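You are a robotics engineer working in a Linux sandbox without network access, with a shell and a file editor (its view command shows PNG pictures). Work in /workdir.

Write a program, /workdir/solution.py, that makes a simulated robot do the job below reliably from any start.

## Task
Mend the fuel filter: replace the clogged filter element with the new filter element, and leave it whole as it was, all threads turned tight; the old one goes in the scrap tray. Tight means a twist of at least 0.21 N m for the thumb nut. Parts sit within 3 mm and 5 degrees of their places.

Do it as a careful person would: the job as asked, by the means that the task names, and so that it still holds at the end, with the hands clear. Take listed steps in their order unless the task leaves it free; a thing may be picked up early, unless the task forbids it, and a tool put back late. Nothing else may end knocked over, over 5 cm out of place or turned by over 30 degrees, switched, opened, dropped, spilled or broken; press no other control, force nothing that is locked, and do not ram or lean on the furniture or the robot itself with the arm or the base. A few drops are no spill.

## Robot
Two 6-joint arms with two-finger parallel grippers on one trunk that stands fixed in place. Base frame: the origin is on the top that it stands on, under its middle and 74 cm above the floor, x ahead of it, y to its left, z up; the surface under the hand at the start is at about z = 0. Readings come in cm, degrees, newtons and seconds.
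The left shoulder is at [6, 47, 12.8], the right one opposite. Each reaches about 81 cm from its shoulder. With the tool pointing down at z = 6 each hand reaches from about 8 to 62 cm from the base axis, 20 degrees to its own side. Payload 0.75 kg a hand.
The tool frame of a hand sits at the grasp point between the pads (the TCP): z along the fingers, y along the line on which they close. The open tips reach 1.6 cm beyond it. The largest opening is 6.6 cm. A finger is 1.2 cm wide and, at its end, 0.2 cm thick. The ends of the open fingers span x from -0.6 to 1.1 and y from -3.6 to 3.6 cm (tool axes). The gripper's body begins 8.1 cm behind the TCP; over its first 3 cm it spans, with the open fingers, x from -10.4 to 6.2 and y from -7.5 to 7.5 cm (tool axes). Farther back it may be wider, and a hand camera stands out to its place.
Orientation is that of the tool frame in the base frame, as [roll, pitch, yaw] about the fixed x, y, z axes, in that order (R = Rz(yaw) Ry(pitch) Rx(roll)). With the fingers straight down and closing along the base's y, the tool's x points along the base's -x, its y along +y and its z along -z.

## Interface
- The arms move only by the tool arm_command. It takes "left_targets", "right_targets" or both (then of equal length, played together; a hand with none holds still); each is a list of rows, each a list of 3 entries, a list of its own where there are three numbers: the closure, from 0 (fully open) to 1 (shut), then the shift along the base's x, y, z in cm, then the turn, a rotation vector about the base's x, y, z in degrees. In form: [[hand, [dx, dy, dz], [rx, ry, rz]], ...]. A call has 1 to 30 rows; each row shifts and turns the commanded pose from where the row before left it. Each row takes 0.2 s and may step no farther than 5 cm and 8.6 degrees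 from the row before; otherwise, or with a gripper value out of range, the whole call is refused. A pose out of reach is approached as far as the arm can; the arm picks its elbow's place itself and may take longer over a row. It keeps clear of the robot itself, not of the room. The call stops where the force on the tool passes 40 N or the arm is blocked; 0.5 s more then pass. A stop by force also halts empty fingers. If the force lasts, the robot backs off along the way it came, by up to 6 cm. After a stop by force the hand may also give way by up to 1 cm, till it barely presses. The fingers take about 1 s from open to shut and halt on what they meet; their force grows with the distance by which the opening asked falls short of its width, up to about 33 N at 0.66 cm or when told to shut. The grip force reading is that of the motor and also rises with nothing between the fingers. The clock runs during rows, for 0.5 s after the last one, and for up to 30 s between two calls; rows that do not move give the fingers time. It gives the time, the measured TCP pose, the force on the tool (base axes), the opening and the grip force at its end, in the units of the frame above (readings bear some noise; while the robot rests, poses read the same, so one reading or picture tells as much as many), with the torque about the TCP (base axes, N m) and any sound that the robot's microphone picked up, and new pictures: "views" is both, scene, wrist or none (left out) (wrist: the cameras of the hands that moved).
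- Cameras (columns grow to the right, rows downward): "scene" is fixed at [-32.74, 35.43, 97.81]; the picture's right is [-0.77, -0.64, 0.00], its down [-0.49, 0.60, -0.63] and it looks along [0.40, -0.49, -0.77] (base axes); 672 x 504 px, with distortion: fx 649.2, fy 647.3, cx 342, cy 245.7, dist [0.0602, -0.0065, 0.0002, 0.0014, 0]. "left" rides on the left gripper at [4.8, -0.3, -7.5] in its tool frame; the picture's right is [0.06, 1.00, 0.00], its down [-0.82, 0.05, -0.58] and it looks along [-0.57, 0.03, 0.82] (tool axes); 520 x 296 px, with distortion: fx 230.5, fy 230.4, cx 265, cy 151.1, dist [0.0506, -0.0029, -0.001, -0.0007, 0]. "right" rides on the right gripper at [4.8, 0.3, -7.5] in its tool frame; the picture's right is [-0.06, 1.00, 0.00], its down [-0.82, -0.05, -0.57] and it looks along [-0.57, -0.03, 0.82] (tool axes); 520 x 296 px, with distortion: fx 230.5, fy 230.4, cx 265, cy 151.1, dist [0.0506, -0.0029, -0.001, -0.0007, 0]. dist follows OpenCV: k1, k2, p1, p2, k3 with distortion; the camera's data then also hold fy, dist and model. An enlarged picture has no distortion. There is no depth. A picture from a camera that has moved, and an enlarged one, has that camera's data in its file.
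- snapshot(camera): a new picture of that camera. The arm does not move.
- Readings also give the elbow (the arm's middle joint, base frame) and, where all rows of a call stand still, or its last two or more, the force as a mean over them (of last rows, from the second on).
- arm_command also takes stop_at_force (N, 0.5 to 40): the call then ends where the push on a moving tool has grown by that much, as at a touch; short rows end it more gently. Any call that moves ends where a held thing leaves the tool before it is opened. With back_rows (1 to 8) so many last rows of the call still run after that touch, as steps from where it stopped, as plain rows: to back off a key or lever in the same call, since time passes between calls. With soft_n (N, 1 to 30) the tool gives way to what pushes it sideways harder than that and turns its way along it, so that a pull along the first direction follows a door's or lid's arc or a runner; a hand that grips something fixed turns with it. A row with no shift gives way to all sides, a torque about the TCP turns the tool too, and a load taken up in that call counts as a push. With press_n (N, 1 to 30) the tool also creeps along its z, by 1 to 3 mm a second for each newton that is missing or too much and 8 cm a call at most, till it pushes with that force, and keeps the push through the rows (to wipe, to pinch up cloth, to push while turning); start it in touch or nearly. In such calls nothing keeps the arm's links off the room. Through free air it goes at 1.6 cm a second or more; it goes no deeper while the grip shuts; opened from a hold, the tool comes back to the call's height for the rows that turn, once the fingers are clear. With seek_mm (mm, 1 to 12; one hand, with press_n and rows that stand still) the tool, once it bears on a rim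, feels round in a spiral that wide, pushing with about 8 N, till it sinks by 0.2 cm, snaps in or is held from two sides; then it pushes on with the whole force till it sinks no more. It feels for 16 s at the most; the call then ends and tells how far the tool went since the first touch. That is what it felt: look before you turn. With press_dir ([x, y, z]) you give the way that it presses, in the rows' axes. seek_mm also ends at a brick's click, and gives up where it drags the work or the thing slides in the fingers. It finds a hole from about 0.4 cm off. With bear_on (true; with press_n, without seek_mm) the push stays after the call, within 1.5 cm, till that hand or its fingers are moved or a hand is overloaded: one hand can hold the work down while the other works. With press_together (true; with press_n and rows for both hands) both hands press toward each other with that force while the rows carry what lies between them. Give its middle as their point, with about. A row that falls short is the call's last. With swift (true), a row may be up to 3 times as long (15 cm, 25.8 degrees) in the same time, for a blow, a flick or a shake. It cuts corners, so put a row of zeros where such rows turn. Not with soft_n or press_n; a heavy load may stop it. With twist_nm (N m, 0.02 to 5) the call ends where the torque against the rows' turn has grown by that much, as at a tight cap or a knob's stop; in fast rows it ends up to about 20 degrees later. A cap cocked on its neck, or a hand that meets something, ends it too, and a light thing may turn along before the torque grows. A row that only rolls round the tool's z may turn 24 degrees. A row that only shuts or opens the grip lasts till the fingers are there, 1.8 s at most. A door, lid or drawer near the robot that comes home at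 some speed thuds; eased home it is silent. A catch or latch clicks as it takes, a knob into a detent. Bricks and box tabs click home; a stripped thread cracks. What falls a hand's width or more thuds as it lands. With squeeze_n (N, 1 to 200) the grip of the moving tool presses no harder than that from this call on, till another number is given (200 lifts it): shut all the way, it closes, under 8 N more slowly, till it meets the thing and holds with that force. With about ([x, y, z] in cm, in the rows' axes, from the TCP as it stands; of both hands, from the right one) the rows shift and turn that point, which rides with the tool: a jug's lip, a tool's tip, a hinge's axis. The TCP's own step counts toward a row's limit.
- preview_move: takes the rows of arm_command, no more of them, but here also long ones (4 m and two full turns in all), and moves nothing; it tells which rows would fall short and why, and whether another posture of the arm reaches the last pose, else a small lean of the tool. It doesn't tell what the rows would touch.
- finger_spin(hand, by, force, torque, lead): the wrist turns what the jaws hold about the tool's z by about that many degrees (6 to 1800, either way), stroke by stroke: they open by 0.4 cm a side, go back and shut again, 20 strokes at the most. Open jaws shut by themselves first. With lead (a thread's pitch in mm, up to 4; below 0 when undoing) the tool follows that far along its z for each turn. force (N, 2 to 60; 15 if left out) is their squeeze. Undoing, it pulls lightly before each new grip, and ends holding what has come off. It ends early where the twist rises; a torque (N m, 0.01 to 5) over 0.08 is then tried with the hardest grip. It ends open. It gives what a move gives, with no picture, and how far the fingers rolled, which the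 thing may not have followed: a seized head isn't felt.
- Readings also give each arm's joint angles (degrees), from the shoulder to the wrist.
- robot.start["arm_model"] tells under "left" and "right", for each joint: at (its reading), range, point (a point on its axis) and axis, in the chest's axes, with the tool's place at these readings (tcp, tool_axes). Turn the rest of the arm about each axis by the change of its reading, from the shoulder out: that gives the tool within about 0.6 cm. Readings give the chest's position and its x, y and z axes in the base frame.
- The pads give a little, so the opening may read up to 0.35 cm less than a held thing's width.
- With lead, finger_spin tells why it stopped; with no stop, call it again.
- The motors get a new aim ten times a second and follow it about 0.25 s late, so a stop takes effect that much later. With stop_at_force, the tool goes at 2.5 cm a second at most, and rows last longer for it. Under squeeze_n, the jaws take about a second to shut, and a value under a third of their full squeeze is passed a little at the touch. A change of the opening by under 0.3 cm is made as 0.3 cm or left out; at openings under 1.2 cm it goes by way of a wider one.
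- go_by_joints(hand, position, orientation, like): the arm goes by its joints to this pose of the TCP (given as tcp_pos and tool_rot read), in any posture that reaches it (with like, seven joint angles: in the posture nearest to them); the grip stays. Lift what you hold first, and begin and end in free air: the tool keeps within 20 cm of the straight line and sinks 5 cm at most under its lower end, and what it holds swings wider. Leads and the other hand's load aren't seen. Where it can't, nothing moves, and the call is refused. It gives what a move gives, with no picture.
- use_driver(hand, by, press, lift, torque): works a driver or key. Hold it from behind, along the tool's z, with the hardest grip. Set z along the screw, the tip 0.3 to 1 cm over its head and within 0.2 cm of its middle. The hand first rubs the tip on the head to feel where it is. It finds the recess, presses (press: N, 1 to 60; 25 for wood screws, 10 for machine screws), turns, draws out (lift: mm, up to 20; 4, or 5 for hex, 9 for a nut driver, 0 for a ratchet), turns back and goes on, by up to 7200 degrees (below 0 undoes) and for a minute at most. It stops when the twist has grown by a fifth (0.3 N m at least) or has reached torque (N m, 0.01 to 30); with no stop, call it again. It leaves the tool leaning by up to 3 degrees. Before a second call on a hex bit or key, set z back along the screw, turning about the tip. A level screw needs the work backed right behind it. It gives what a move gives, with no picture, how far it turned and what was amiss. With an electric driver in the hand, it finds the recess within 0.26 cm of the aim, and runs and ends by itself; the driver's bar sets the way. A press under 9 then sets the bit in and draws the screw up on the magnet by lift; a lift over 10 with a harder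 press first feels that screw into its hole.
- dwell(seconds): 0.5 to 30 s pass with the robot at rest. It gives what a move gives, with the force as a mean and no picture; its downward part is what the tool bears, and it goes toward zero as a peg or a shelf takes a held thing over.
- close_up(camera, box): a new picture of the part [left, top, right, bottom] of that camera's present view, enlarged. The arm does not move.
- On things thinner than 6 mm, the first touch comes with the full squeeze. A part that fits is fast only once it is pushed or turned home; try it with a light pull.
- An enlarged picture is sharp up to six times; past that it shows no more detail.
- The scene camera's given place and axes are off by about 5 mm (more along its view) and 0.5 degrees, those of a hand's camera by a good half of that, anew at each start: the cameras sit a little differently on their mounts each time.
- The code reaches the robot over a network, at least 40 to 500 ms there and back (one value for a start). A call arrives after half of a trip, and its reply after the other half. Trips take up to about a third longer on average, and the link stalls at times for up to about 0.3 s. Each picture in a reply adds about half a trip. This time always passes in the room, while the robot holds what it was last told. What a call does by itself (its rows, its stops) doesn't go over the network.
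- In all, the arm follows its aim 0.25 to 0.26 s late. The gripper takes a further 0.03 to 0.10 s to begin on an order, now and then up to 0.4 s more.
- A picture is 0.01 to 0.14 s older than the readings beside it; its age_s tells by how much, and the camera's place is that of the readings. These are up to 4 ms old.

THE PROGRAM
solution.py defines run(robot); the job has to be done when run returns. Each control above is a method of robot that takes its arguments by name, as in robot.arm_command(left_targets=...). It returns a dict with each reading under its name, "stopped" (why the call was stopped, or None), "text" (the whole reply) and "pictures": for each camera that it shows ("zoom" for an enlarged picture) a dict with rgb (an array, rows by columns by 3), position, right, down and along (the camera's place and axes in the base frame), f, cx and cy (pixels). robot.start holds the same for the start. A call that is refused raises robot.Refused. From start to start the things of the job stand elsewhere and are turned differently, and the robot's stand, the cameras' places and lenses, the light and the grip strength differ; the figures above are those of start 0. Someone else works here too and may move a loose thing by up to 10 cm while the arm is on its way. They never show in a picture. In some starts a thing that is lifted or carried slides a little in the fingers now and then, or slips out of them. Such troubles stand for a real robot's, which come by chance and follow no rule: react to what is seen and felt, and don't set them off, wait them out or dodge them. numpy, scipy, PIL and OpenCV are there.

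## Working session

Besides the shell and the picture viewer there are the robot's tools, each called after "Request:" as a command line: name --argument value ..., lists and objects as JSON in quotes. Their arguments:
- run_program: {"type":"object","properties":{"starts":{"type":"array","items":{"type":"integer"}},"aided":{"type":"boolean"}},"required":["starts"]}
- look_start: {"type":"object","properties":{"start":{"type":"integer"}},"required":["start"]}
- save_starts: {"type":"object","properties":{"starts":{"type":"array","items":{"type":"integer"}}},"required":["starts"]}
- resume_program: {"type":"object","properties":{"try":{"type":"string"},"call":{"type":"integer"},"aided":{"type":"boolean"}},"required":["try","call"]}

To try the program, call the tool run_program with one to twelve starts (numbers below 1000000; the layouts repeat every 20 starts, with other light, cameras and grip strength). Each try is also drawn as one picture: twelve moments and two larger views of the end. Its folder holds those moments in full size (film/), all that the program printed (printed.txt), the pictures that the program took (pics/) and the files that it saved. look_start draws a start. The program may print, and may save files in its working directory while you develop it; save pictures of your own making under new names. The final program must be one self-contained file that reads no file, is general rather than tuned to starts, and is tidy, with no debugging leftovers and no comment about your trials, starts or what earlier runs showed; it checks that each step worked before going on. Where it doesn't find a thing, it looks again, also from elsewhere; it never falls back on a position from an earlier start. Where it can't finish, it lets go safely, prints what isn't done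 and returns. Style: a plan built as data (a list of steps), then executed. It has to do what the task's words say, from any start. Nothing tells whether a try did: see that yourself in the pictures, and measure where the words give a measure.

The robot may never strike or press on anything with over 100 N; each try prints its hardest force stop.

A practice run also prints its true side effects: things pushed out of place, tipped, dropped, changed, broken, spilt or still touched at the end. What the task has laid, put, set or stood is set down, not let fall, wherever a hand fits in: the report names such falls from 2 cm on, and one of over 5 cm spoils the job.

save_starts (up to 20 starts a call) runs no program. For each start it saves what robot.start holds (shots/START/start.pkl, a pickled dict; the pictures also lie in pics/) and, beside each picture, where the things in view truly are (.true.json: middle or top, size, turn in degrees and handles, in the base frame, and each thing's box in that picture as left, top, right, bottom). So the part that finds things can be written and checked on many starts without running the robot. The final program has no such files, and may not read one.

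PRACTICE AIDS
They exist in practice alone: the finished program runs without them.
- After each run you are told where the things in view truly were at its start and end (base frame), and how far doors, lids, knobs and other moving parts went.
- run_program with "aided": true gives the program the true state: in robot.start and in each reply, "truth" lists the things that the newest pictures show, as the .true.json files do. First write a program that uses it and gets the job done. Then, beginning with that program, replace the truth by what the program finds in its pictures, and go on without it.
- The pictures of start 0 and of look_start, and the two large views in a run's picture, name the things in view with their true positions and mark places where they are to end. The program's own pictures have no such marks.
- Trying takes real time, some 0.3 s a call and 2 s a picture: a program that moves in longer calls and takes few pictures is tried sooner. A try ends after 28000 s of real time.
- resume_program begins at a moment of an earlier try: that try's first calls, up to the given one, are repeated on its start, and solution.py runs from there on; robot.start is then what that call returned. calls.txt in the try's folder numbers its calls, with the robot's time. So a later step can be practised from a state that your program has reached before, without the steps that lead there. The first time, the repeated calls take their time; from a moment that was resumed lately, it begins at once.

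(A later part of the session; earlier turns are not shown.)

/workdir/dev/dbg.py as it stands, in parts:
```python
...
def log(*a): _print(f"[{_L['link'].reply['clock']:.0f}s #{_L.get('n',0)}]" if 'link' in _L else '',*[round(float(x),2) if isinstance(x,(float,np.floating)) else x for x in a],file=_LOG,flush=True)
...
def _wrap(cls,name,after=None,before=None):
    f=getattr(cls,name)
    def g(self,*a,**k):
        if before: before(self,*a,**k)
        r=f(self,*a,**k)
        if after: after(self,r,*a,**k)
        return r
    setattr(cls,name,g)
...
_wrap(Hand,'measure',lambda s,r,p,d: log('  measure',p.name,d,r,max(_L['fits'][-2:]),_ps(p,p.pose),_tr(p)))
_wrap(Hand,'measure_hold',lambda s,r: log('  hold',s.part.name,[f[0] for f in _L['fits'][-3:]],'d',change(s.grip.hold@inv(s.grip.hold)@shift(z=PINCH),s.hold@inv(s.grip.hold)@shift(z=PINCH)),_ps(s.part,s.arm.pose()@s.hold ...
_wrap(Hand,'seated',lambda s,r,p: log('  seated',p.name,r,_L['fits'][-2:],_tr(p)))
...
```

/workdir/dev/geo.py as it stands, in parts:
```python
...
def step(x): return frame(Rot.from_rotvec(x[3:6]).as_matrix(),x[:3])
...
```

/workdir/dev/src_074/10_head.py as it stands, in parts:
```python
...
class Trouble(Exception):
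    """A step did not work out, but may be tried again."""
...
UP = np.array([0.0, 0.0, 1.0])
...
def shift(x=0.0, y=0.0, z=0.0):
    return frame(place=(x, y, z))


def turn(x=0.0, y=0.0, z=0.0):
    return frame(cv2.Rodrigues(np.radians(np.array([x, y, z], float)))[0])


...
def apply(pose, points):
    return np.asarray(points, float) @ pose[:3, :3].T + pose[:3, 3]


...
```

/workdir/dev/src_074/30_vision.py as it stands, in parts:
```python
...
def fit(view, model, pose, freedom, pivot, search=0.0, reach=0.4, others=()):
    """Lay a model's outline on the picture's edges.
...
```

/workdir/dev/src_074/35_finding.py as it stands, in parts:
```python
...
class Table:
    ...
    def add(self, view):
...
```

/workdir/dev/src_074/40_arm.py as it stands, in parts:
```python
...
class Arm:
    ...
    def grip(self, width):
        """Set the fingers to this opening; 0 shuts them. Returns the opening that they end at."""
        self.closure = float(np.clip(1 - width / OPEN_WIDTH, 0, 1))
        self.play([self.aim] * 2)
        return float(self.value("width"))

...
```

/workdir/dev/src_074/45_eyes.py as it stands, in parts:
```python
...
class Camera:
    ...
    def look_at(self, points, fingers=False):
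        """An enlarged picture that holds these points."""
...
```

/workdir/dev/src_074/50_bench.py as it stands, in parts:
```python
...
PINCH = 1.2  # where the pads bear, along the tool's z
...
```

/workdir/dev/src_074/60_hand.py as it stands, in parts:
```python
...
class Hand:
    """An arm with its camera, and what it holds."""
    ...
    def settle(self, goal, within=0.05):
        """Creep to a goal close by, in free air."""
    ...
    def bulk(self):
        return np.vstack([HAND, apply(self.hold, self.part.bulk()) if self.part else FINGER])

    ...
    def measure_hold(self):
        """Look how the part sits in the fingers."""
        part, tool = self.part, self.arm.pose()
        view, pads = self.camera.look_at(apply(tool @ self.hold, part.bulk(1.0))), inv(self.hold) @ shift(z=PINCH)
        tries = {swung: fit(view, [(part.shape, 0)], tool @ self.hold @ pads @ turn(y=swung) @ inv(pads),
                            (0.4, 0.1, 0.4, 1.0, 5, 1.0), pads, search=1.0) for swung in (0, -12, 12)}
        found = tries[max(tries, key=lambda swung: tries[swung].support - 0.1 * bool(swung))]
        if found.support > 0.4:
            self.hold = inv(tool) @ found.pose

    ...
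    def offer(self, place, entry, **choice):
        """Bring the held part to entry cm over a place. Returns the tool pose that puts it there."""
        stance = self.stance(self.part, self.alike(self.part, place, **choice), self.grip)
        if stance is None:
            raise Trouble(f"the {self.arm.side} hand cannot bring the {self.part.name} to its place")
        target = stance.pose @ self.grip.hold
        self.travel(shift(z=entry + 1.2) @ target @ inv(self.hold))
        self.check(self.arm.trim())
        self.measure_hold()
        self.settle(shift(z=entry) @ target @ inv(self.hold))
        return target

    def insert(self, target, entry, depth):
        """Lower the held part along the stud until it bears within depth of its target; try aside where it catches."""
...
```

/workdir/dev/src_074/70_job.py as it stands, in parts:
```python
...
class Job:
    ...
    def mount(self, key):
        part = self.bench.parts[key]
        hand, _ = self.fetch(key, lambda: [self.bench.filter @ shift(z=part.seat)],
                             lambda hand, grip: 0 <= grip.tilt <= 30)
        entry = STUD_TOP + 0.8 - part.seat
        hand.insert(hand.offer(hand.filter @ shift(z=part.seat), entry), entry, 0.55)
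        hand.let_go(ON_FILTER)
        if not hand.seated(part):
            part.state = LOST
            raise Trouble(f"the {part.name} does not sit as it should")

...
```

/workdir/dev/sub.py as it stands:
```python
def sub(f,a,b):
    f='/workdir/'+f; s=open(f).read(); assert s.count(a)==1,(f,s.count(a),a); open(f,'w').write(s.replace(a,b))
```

```bash
cd /workdir && cat dev/sub.py build.sh clean.sh && python3 - <<'EOF'
import sys; sys.path.insert(0,'dev')
from sub import sub
sub('src/60_hand.py','''        """Look how the part sits in the fingers."""
        part, tool = self.part, self.arm.pose()
        view, pads = self.camera.look_at(apply(tool @ self.hold, part.bulk(1.0))), inv(self.hold) @ shift(z=PINCH)
        tries = {swung: fit(view, [(part.shape, 0)], tool @ self.hold @ pads @ turn(y=swung) @ inv(pads),
                            (0.4, 0.1, 0.4, 1.0, 5, 1.0), pads, search=1.0) for swung in (0, -12, 12)}
        found = tries[max(tries, key=lambda swung: tries[swung].support - 0.1 * bool(swung))]
''','''        """Look how the part sits in the fingers. It may have slid down, or swung about the pads."""
        part, tool = self.part, self.arm.pose()
        pose, pads = tool @ self.hold, inv(self.hold) @ shift(z=PINCH)
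        view = self.camera.look_at(apply(pose, part.bulk(1.0)))
        tries = {(slid, swung): fit(view, [(part.shape, 0)], shift(z=-slid) @ pose @ pads @ turn(y=swung) @ inv(pads),
                                    (0.4, 0.1, 0.4, 1.0, 5, 1.0), pads, search=1.0)
                 for slid, swung in product((0, 1.2), (0, -12, 12))}
        found = tries[max(tries, key=lambda moves: tries[moves].support - 0.1 * np.count_nonzero(moves))]
''')
sub('src/60_hand.py','''            self.measure_hold()
        raise Trouble(f"the {self.part.name} does not go onto the stud")
''','''            self.measure_hold()
        self.grip = self.grip._replace(tilt=None)
        raise Trouble(f"the {self.part.name} does not go onto the stud")
''')
sub('src/70_job.py','lambda hand, grip: 0 <= grip.tilt <= 30)','lambda hand, grip: grip.tilt in range(31))')
EOF
grep -n "tilt" src/*.py | grep -v "for tilt\|hand_pose" ; cat dev/stress.py | head -40
```

```text
def sub(f,a,b):
    f='/workdir/'+f; s=open(f).read(); assert s.count(a)==1,(f,s.count(a),a); open(f,'w').write(s.replace(a,b))
cd /workdir; cat src/*.py dev/dbg.py "$@" > solution.py; python3 -m py_compile solution.py
cd /workdir; python3 - <<'P'
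import glob
open('solution.py','w').write('\n\n\n'.join(open(f).read().strip('\n') for f in sorted(glob.glob('src/*.py')))+'\n')
P
python3 -m py_compile solution.py
src/10_head.py:116:    """Fingers down, the camera looking toward yaw, the tips raised that way by tilt."""
src/10_head.py:117:    return shift(*place) @ turn(z=yaw) @ turn(y=180 - tilt)
src/50_bench.py:11:# hold is the part's pose in the tool frame, and tilt the angle between the hand and the part's axis: None if askew.
src/50_bench.py:12:Grip = namedtuple("Grip", "hold width tilt opening", defaults=[OPEN_WIDTH])
src/50_bench.py:15:def grips(height, width, tilts, aside=0.0):
src/50_bench.py:34:        self.upright = next(grip for grip in grips if grip.tilt == 0)
src/60_hand.py:108:        """A pose from which the camera looks down on a point, tilted no more than the reach calls for; or None."""
src/60_hand.py:111:                pose = self.raised(shift(*target) @ turn(z=self.arm.facing(target)) @ turn(y=-tilt) @
src/60_hand.py:133:            tilt, roll, points = 180 - lean(tool), abs(wrap(facing - yaw_of(tool))), apply(tool, bulk)
src/60_hand.py:139:                options.append(Stance(tilt / 10 + (tilt / 25) ** 2 + roll / 40 + risk, tool))
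src/60_hand.py:302:        if not -0.45 < self.arm.grip(0) - grip.width < (2 if grip.tilt is None else 0.45):
src/60_hand.py:339:        self.grip = self.grip._replace(tilt=None)
src/65_nut.py:59:                hand.grip = hand.grip._replace(tilt=None)
src/70_job.py:266:                             lambda hand, grip: grip.tilt in range(31))
src/70_job.py:276:                   lambda hand, grip: hand is self.main and grip.tilt == 0)
# stress: open the fingers at random moments of a carry
_S=dict(left=3,d=None,rng=None)
def _arm_drop(s,part,grip):
    if _S['rng'] is None: _S['rng']=np.random.default_rng(int(abs(s.arm.offsets).sum()*1e6)%2**31)
    r=_S['rng']; _S['d']=None
    if _S['left'] and r.random()<0.45: _S['d']=r.uniform(2.5,14) if r.random()<0.45 else r.uniform(10,45)
_wrap(Hand,'lift',None,_arm_drop)
_wrap(Hand,'advance',None,lambda *a,**k:_S.update(d=None))
_send=Arm.send
def _s(self,rows,**o):
    h=[h for h in _L['job'].hands if h.arm is self and h.part] if 'job' in _L else []
    if h and _S['d'] is not None:
        for k,row in enumerate(rows):
            _S['d']-=norm(row[1])
            if _S['d']<0:
                c=float(np.clip(1-(h[0].grip.width+1.2)/OPEN_WIDTH,0,1)); _S['d']=None; _S['left']-=1
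                _send(self,rows[:k]+[[c,r[1],r[2]] for r in rows[k:k+2]]+[[c,[0,0,0],[0,0,0]]]*2)
                log('DROP',h[0].part.name,_ps(h[0].part,self.pose()@h[0].hold),'filter',h[0].filter[:2,3])
                self.aim=self.holding(self.joints()); self.emptied=True; return False
    return _send(self,rows,**o)
Arm.send=_s
_wrap(Hand,'move',lambda s,r,g,p=0: log('  pull',s.arm.value('contact_force')) if p==0.2 else None)
```

```bash
cd /workdir && cat > dev/t44.py <<'EOF'
# harness: grip the parts that are to be mounted higher than the program believes; and make one insertion give up
_T=dict(step='',done=set(),gave=set())
_co2=carry_out
def carry_out(job,step):
    _T['step']=step.title; return _co2(job,step)
def _shallow(s,part,grip):
    if _T['step'].startswith(('put the new','put the cover','start the thumb')) and part.name not in _T['done'] and grip.tilt is not None and abs(grip.tilt)<=30:
        _T['done'].add(part.name); dz={'thumb nut':0.75,'cover':1.2,'new element':1.3}[part.name]
        s.settle(shift(z=dz)@s.arm.pose()); log('SHALLOW',part.name,dz)
_wrap(Hand,'shut_on',None,_shallow)
_insert=Hand.insert
def _ins2(s,target,entry,depth):
    if GIVE_UP and s.part.name not in _T['gave']:
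        _T['gave'].add(s.part.name); s.grip=s.grip._replace(tilt=None); log('GIVE UP',s.part.name)
        raise Trouble(f"the {s.part.name} does not go onto the stud")
    return _insert(s,target,entry,depth)
Hand.insert=_ins2
GIVE_UP=False
EOF
sed -i "s/\[f\[0\] for f in _L\['fits'\]\[-3:\]\],'d',change(s.grip.hold/[f[0] for f in _L['fits'][-6:]],'d',change(s.grip.hold/" dev/dbg.py; ./build.sh dev/t44.py
```

```text
(no output)
```

Request:
run_program --starts '[3200,3205,3211,3217]' --aided true

```text
start 3200: the program ran to its end; ended at 881 s after 554 calls; force stops 0; side effects: none; picture: runs/077_start3200/film.png
truly, at the start (base frame, cm): new filter element middle [12.8, -23.5, 4.1], turned -125.0 degrees; filter cover middle [12.0, -10.0, 9.7], turned -90.0 degrees; thumb nut middle [12.0, -10.0, 13.5], turned -90.0 degrees; scrap top [15.0, 11.0, 0.4], turned -90.0 degrees; duct tape middle [44.0, -65.0, 2.4], turned -30.0 degrees; valve pack middle [14.4, 26.0, 1.1], turned 180.0 degrees; leaflet middle [40.3, -6.0, 13.3], turned -72.0 degrees
truly, at the end (base frame, cm): filter cover middle [11.9, -10.0, 9.7], turned -82.0 degrees; thumb nut middle [12.0, -10.0, 13.5], turned -21.0 degrees; clogged filter element middle [15.1, 9.5, 4.5], turned -120.0 degrees; scrap top [15.0, 11.0, 0.4], turned -90.0 degrees; duct tape middle [44.0, -65.0, 2.4], turned -30.0 degrees; valve pack middle [14.4, 26.0, 1.1], turned 180.0 degrees
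set the thumb nut aside: the thumb nut slipped out of the fingers
put the cover on: the cover slipped out of the fingers
Done: the filter is whole and tight with the new element, and the old one is in the scrap tray.

start 3205: the program ran to its end; ended at 840 s after 535 calls; force stops 0; side effects: none; picture: runs/077_start3205/film.png
truly, at the start (base frame, cm): new filter element middle [7.7, -24.8, 4.1], turned -128.0 degrees; filter cover middle [17.0, -15.0, 9.7], turned -90.0 degrees; thumb nut middle [17.0, -15.0, 13.5], turned -90.0 degrees; scrap top [20.0, 6.0, 0.4], turned -90.0 degrees; leaflet middle [42.8, -26.3, 13.3], turned -101.0 degrees; duct tape middle [49.0, -70.0, 2.4], turned -30.0 degrees; valve pack middle [19.4, 21.0, 1.1], turned 180.0 degrees
truly, at the end (base frame, cm): filter cover middle [17.0, -15.0, 9.7], turned -89.0 degrees; thumb nut middle [17.0, -15.0, 13.5], turned 74.0 degrees; clogged filter element middle [19.8, 4.8, 4.5], turned -86.0 degrees; scrap top [20.0, 6.0, 0.4], turned -90.0 degrees; leaflet middle [42.8, -26.3, 13.3], turned -101.0 degrees; valve pack middle [19.4, 21.0, 1.1], turned 180.0 degrees; duct tape middle [49.0, -70.0, 2.4], turned -30.0 degrees
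start the thumb nut on its thread: the thumb nut slipped out of the fingers
Done: the filter is whole and tight with the new element, and the old one is in the scrap tray.

start 3211: the program ran to its end; ended at 933 s after 539 calls; force stops 0; side effects: none; picture: runs/077_start3211/film.png
truly, at the start (base frame, cm): new filter element middle [36.9, -11.9, 4.1], turned 90.0 degrees; filter cover middle [27.0, 5.0, 9.7], turned -90.0 degrees; thumb nut middle [27.0, 5.0, 13.5], turned -90.0 degrees; scrap top [30.0, 26.0, 0.4], turned -90.0 degrees; scrap tray middle [30.0, 26.0, 1.8], turned -90.0 degrees; leaflet middle [58.4, 8.2, 13.3], turned -86.0 degrees; valve pack middle [29.4, 41.0, 1.1], turned 180.0 degrees; ball bearing middle [3.4, 9.0, 0.7], turned -97.0 degrees
truly, at the end (base frame, cm): filter cover middle [26.9, 5.0, 9.7], turned -99.0 degrees; thumb nut middle [27.0, 5.0, 13.5], turned -170.0 degrees; clogged filter element middle [29.7, 27.2, 4.5], turned -74.0 degrees; scrap top [30.0, 26.0, 0.4], turned -90.0 degrees; valve pack middle [29.4, 41.0, 1.1], turned 180.0 degrees; scrap tray middle [30.0, 26.0, 1.8], turned -90.0 degrees; duct tape middle [59.0, -50.0, 2.4], turned -30.0 degrees
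Done: the filter is whole and tight with the new element, and the old one is in the scrap tray.

start 3217: the program ran to its end; ended at 837 s after 529 calls; force stops 0; side effects: none; picture: runs/077_start3217/film.png
truly, at the start (base frame, cm): new filter element middle [15.6, -22.6, 4.1], turned 147.0 degrees; filter cover middle [27.0, -15.0, 9.7], turned -90.0 degrees; thumb nut middle [27.0, -15.0, 13.5], turned -90.0 degrees; scrap top [30.0, 6.0, 0.4], turned -90.0 degrees; valve pack middle [29.4, 21.0, 1.1], turned 180.0 degrees; leaflet middle [52.8, -8.5, 13.3], turned -94.0 degrees
truly, at the end (base frame, cm): filter cover middle [27.0, -15.0, 9.7], turned -89.0 degrees; thumb nut middle [27.0, -15.0, 13.5], turned 59.0 degrees; clogged filter element middle [30.1, 4.7, 4.5], turned -68.0 degrees; scrap top [30.0, 6.0, 0.4], turned -90.0 degrees; valve pack middle [29.4, 21.0, 1.1], turned 180.0 degrees
put the new element in: the new element is not where it was
start the thumb nut on its thread: the thumb nut slipped out of the fingers
Done: the filter is whole and tight with the new element, and the old one is in the scrap tray.
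```

```bash
cd /workdir; for r in runs/077_*; do echo == $r; grep -A4 -E "SHALLOW" $r/log.txt | grep -E "SHALLOW|closed|hold" | cut -c1-200; grep -E "  hold|PRINT" $r/log.txt | cut -c1-170 | tail -9; done
```

```text
== runs/077_start3200
[415s #248] SHALLOW new element 1.3
[416s #249]  closed new element 5.19 33.3
[427s #253]   hold new element [0.92, 0.63, 0.38, 0.91, 0.62, 0.79] d [ 0.02  0.02  1.27 -0.12  0.31  0.  ] [ 11.13 -10.04  18.88] lean 1 to 4 true [11.7, -10.2, 18.8] tilt 1 yaw -118.0
[489s #320] SHALLOW cover 1.2
[491s #321]  closed cover 3.07 32.8
[685s #437] SHALLOW thumb nut 0.75
[686s #438]  closed thumb nut 3.11 32.6
[697s #442]   hold thumb nut [0.92, 0.95, 0.92, 0.95, 0.77, 0.94] d [-0.03  0.01  0.7   0.49  1.64 -0.  ] [ 11.95 -10.14  15.77] lean 1 to -129 true [12.4, -10.2, 15.7] tilt 2 yaw -14.0
[248s #128] PRINT set the thumb nut aside: the thumb nut slipped out of the fingers
[305s #159]   hold cover [0.9, 0.31, 0.29, 0.7, 0.37, 0.41] d [-0.03  0.01 -0.16 -0.14  0.17 -0.  ] [ 24.53 -21.42   6.3 ] lean 0 to 40 true [24.7, -21.6, 6.1] tilt 0 yaw
[366s #200]   hold clogged element [0.98, 0.98, 0.69, 0.97, 0.3, 0.49] d [ 0.09  0.01 -0.16  0.71  0.16 -0.26] [14.66  8.97 10.6 ] lean 1 to 168 true [15.2, 9.0, 10.6] ti
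[427s #253]   hold new element [0.92, 0.63, 0.38, 0.91, 0.62, 0.79] d [ 0.02  0.02  1.27 -0.12  0.31  0.  ] [ 11.13 -10.04  18.88] lean 1 to 4 true [11.7, -10.2, 18.8] ti
[495s #323] PRINT put the cover on: the cover slipped out of the fingers
[633s #386]   hold cover [0.91, 0.55, 0.38, 0.89, 0.3, 0.51] d [-0.    0.01  0.62 -0.2   1.82  0.05] [11.43 -9.88 18.06] lean 3 to 73 true [12.0, -10.1, 18.0] tilt 2 yaw 
[697s #442]   hold thumb nut [0.92, 0.95, 0.92, 0.95, 0.77, 0.94] d [-0.03  0.01  0.7   0.49  1.64 -0.  ] [ 11.95 -10.14  15.77] lean 1 to -129 true [12.4, -10.2, 15.7] t
[881s #554] PRINT Done: the filter is whole and tight with the new element, and the old one is in the scrap tray.
== runs/077_start3205
[405s #235] SHALLOW new element 1.3
[407s #236]  closed new element 5.24 33.0
[418s #240]   hold new element [0.86, 0.71, 0.4, 0.85, 0.68, 0.39] d [-0.07  0.05  1.11 -0.04  0.25  0.  ] [ 16.   -14.82  19.02] lean 0 to 23 true [16.8, -14.6, 18.9] tilt 1 yaw -144.0
[488s #309] SHALLOW cover 1.2
[490s #310]  closed cover 3.06 33.0
[504s #315]   hold cover [0.33, 0.38, 0.27, 0.84, 0.63, 0.86] d [-0.12  0.02  1.21 -0.01  0.24  0.08] [ 16.03 -14.99  17.37] lean 1 to 107 true [16.8, -14.8, 17.4] tilt 0 yaw -88.0
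[554s #363] SHALLOW thumb nut 0.75
[556s #364]  closed thumb nut 3.1 32.6
[572s #369]   hold thumb nut [0.95, 0.66, 0.95, 0.94, 0.74, 0.94] d [ 0.1   0.01  0.88 -0.02  2.02 -0.  ] [ 16.38 -15.39  15.37] lean 2 to -144 true [17.2, -15.1, 15.3] tilt 0 yaw 68.0
[244s #117]   hold thumb nut [0.75, 0.49, 0.71, 0.61, 0.49, 0.46] d [-0.29  0.01 -0.   -0.12  0.91  0.  ] [  2.93 -14.88   4.17] lean 1 to -2 true [3.5, -14.7, 4.5] tilt 
[296s #153]   hold cover [0.88, 0.41, 0.41, 0.62, 0.34, 0.49] d [-0.01  0.01 -0.15 -0.15  0.27 -0.02] [ 28.35 -10.73   6.37] lean 1 to 29 true [29.1, -10.6, 6.3] tilt 0 y
[354s #190]   hold clogged element [0.9, 0.47, 0.73, 0.44, 0.59, 0.71] d [ 0.17  0.03 -0.06  0.62  0.04 -0.11] [18.69  4.41 10.69] lean 1 to -149 true [19.7, 4.7, 10.6] t
[418s #240]   hold new element [0.86, 0.71, 0.4, 0.85, 0.68, 0.39] d [-0.07  0.05  1.11 -0.04  0.25  0.  ] [ 16.   -14.82  19.02] lean 0 to 23 true [16.8, -14.6, 18.9] ti
[504s #315]   hold cover [0.33, 0.38, 0.27, 0.84, 0.63, 0.86] d [-0.12  0.02  1.21 -0.01  0.24  0.08] [ 16.03 -14.99  17.37] lean 1 to 107 true [16.8, -14.8, 17.4] tilt 0
[572s #369]   hold thumb nut [0.95, 0.66, 0.95, 0.94, 0.74, 0.94] d [ 0.1   0.01  0.88 -0.02  2.02 -0.  ] [ 16.38 -15.39  15.37] lean 2 to -144 true [17.2, -15.1, 15.3] t
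[589s #380] PRINT start the thumb nut on its thread: the thumb nut slipped out of the fingers
[640s #410]   hold thumb nut [0.98, 0.93, 0.97, 0.8, 0.81, 0.73] d [-0.18 -0.    0.34  0.05  1.16 -0.  ] [ 16.14 -15.42  15.94] lean 1 to 150 true [16.9, -15.2, 15.9] til
[840s #535] PRINT Done: the filter is whole and tight with the new element, and the old one is in the scrap tray.
== runs/077_start3211
[502s #269] SHALLOW new element 1.3
[504s #270]  closed new element 5.17 33.5
[516s #274]   hold new element [0.93, 0.93, 0.82, 0.92, 0.92, 0.92] d [ 0.28  0.01  0.99 -0.01 -0.12  0.  ] [27.87  4.86 19.14] lean 0 to -142 true [27.1, 4.8, 19.0] tilt 0 yaw 109.0
[612s #350] SHALLOW cover 1.2
[614s #351]  closed cover 3.12 33.1
[626s #355]   hold cover [0.29, 0.33, 0.44, 0.69, 0.74, 0.42] d [ 0.12  0.02  1.36 -0.19 -0.18 -0.08] [27.19  4.43 17.26] lean 0 to 170 true [26.8, 4.8, 17.3] tilt 0 yaw -99.0
[698s #413] SHALLOW thumb nut 0.75
[700s #414]  closed thumb nut 3.11 32.7
[726s #420]   hold thumb nut [0.93, 1.0, 0.92, 0.97, 0.79, 0.98] d [ 0.16 -0.01  0.5   0.33  2.5  -0.  ] [27.76  4.44 15.42] lean 2 to 85 true [27.4, 4.7, 15.2] tilt 0 yaw -164.0
[306s #137]   hold thumb nut [0.83, 0.49, 0.81, 0.83, 0.5, 0.46] d [-0.3   0.02  0.09 -0.01  1.52  0.  ] [15.14  5.93  3.57] lean 3 to -43 true [14.5, 6.4, 3.8] tilt 0 ya
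[362s #173]   hold cover [0.82, 0.63, 0.28, 0.82, 0.32, 0.43] d [-0.16  0.01 -0.27 -0.05 -0.42  0.09] [14.95 16.07  6.03] lean 0 to -168 true [14.6, 16.5, 6.1] tilt 0 yaw
[427s #211]   hold clogged element [0.93, 0.93, 0.92, 0.34, 0.51, 0.91] d [-0.2  -0.03 -0.11 -0.22  0.97 -0.  ] [30.33 26.42 10.29] lean 1 to -106 true [30.1, 26.7, 10.0]
[516s #274]   hold new element [0.93, 0.93, 0.82, 0.92, 0.92, 0.92] d [ 0.28  0.01  0.99 -0.01 -0.12  0.  ] [27.87  4.86 19.14] lean 0 to -142 true [27.1, 4.8, 19.0] tilt
[626s #355]   hold cover [0.29, 0.33, 0.44, 0.69, 0.74, 0.42] d [ 0.12  0.02  1.36 -0.19 -0.18 -0.08] [27.19  4.43 17.26] lean 0 to 170 true [26.8, 4.8, 17.3] tilt 0 yaw 
[726s #420]   hold thumb nut [0.93, 1.0, 0.92, 0.97, 0.79, 0.98] d [ 0.16 -0.01  0.5   0.33  2.5  -0.  ] [27.76  4.44 15.42] lean 2 to 85 true [27.4, 4.7, 15.2] tilt 0 ya
[933s #539] PRINT Done: the filter is whole and tight with the new element, and the old one is in the scrap tray.
== runs/077_start3217
[425s #243] SHALLOW new element 1.3
[426s #244]  closed new element 5.13 32.8
[437s #248]   hold new element [0.58, 0.63, 0.53, 0.92, 0.63, 0.91] d [ 0.01  0.01  1.44 -0.08  0.46  0.  ] [ 25.99 -15.21  18.38] lean 1 to 68 true [26.8, -15.6, 18.3] tilt 1 yaw 164.0
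[503s #315] SHALLOW cover 1.2
[504s #316]  closed cover 3.12 33.0
[515s #320]   hold cover [0.38, 0.42, 0.46, 0.72, 0.75, 0.66] d [ 0.16 -0.01  1.19  0.14 -0.24  0.07] [ 25.84 -14.6   17.53] lean 0 to 148 true [26.7, -15.0, 17.5] tilt 0 yaw -89.0
[563s #366] SHALLOW thumb nut 0.75
[565s #367]  closed thumb nut 3.08 33.0
[579s #371]   hold thumb nut [0.83, 0.51, 0.65, 0.82, 0.79, 0.84] d [ 0.05  0.01  0.82  0.05  2.18 -0.  ] [ 26.18 -14.78  15.32] lean 3 to -144 true [27.0, -15.2, 15.2] tilt 1 yaw 56.0
[284s #149]   hold cover [0.92, 0.65, 0.3, 0.91, 0.3, 0.54] d [-0.12 -0.   -0.11  0.08 -0.27  0.  ] [ 26.92 -30.38   6.21] lean 0 to 61 true [27.7, -30.7, 6.1] tilt 0 yaw
[343s #184]   hold clogged element [0.98, 0.98, 0.74, 0.42, 0.8, 0.46] d [ 0.    0.01 -0.22  0.41 -0.73 -0.15] [29.42  4.73 10.66] lean 1 to -119 true [30.1, 4.5, 10.6] t
[380s #214] PRINT put the new element in: the new element is not where it was
[437s #248]   hold new element [0.58, 0.63, 0.53, 0.92, 0.63, 0.91] d [ 0.01  0.01  1.44 -0.08  0.46  0.  ] [ 25.99 -15.21  18.38] lean 1 to 68 true [26.8, -15.6, 18.3] t
[515s #320]   hold cover [0.38, 0.42, 0.46, 0.72, 0.75, 0.66] d [ 0.16 -0.01  1.19  0.14 -0.24  0.07] [ 25.84 -14.6   17.53] lean 0 to 148 true [26.7, -15.0, 17.5] tilt 0
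[579s #371]   hold thumb nut [0.83, 0.51, 0.65, 0.82, 0.79, 0.84] d [ 0.05  0.01  0.82  0.05  2.18 -0.  ] [ 26.18 -14.78  15.32] lean 3 to -144 true [27.0, -15.2, 15.2] t
[593s #379] PRINT start the thumb nut on its thread: the thumb nut slipped out of the fingers
[648s #413]   hold thumb nut [0.84, 0.81, 0.86, 0.81, 0.8, 0.69] d [-0.05 -0.    0.16  0.15  1.91 -0.  ] [ 25.97 -14.66  15.79] lean 2 to -159 true [26.8, -15.1, 15.6] ti
[837s #529] PRINT Done: the filter is whole and tight with the new element, and the old one is in the scrap tray.
```

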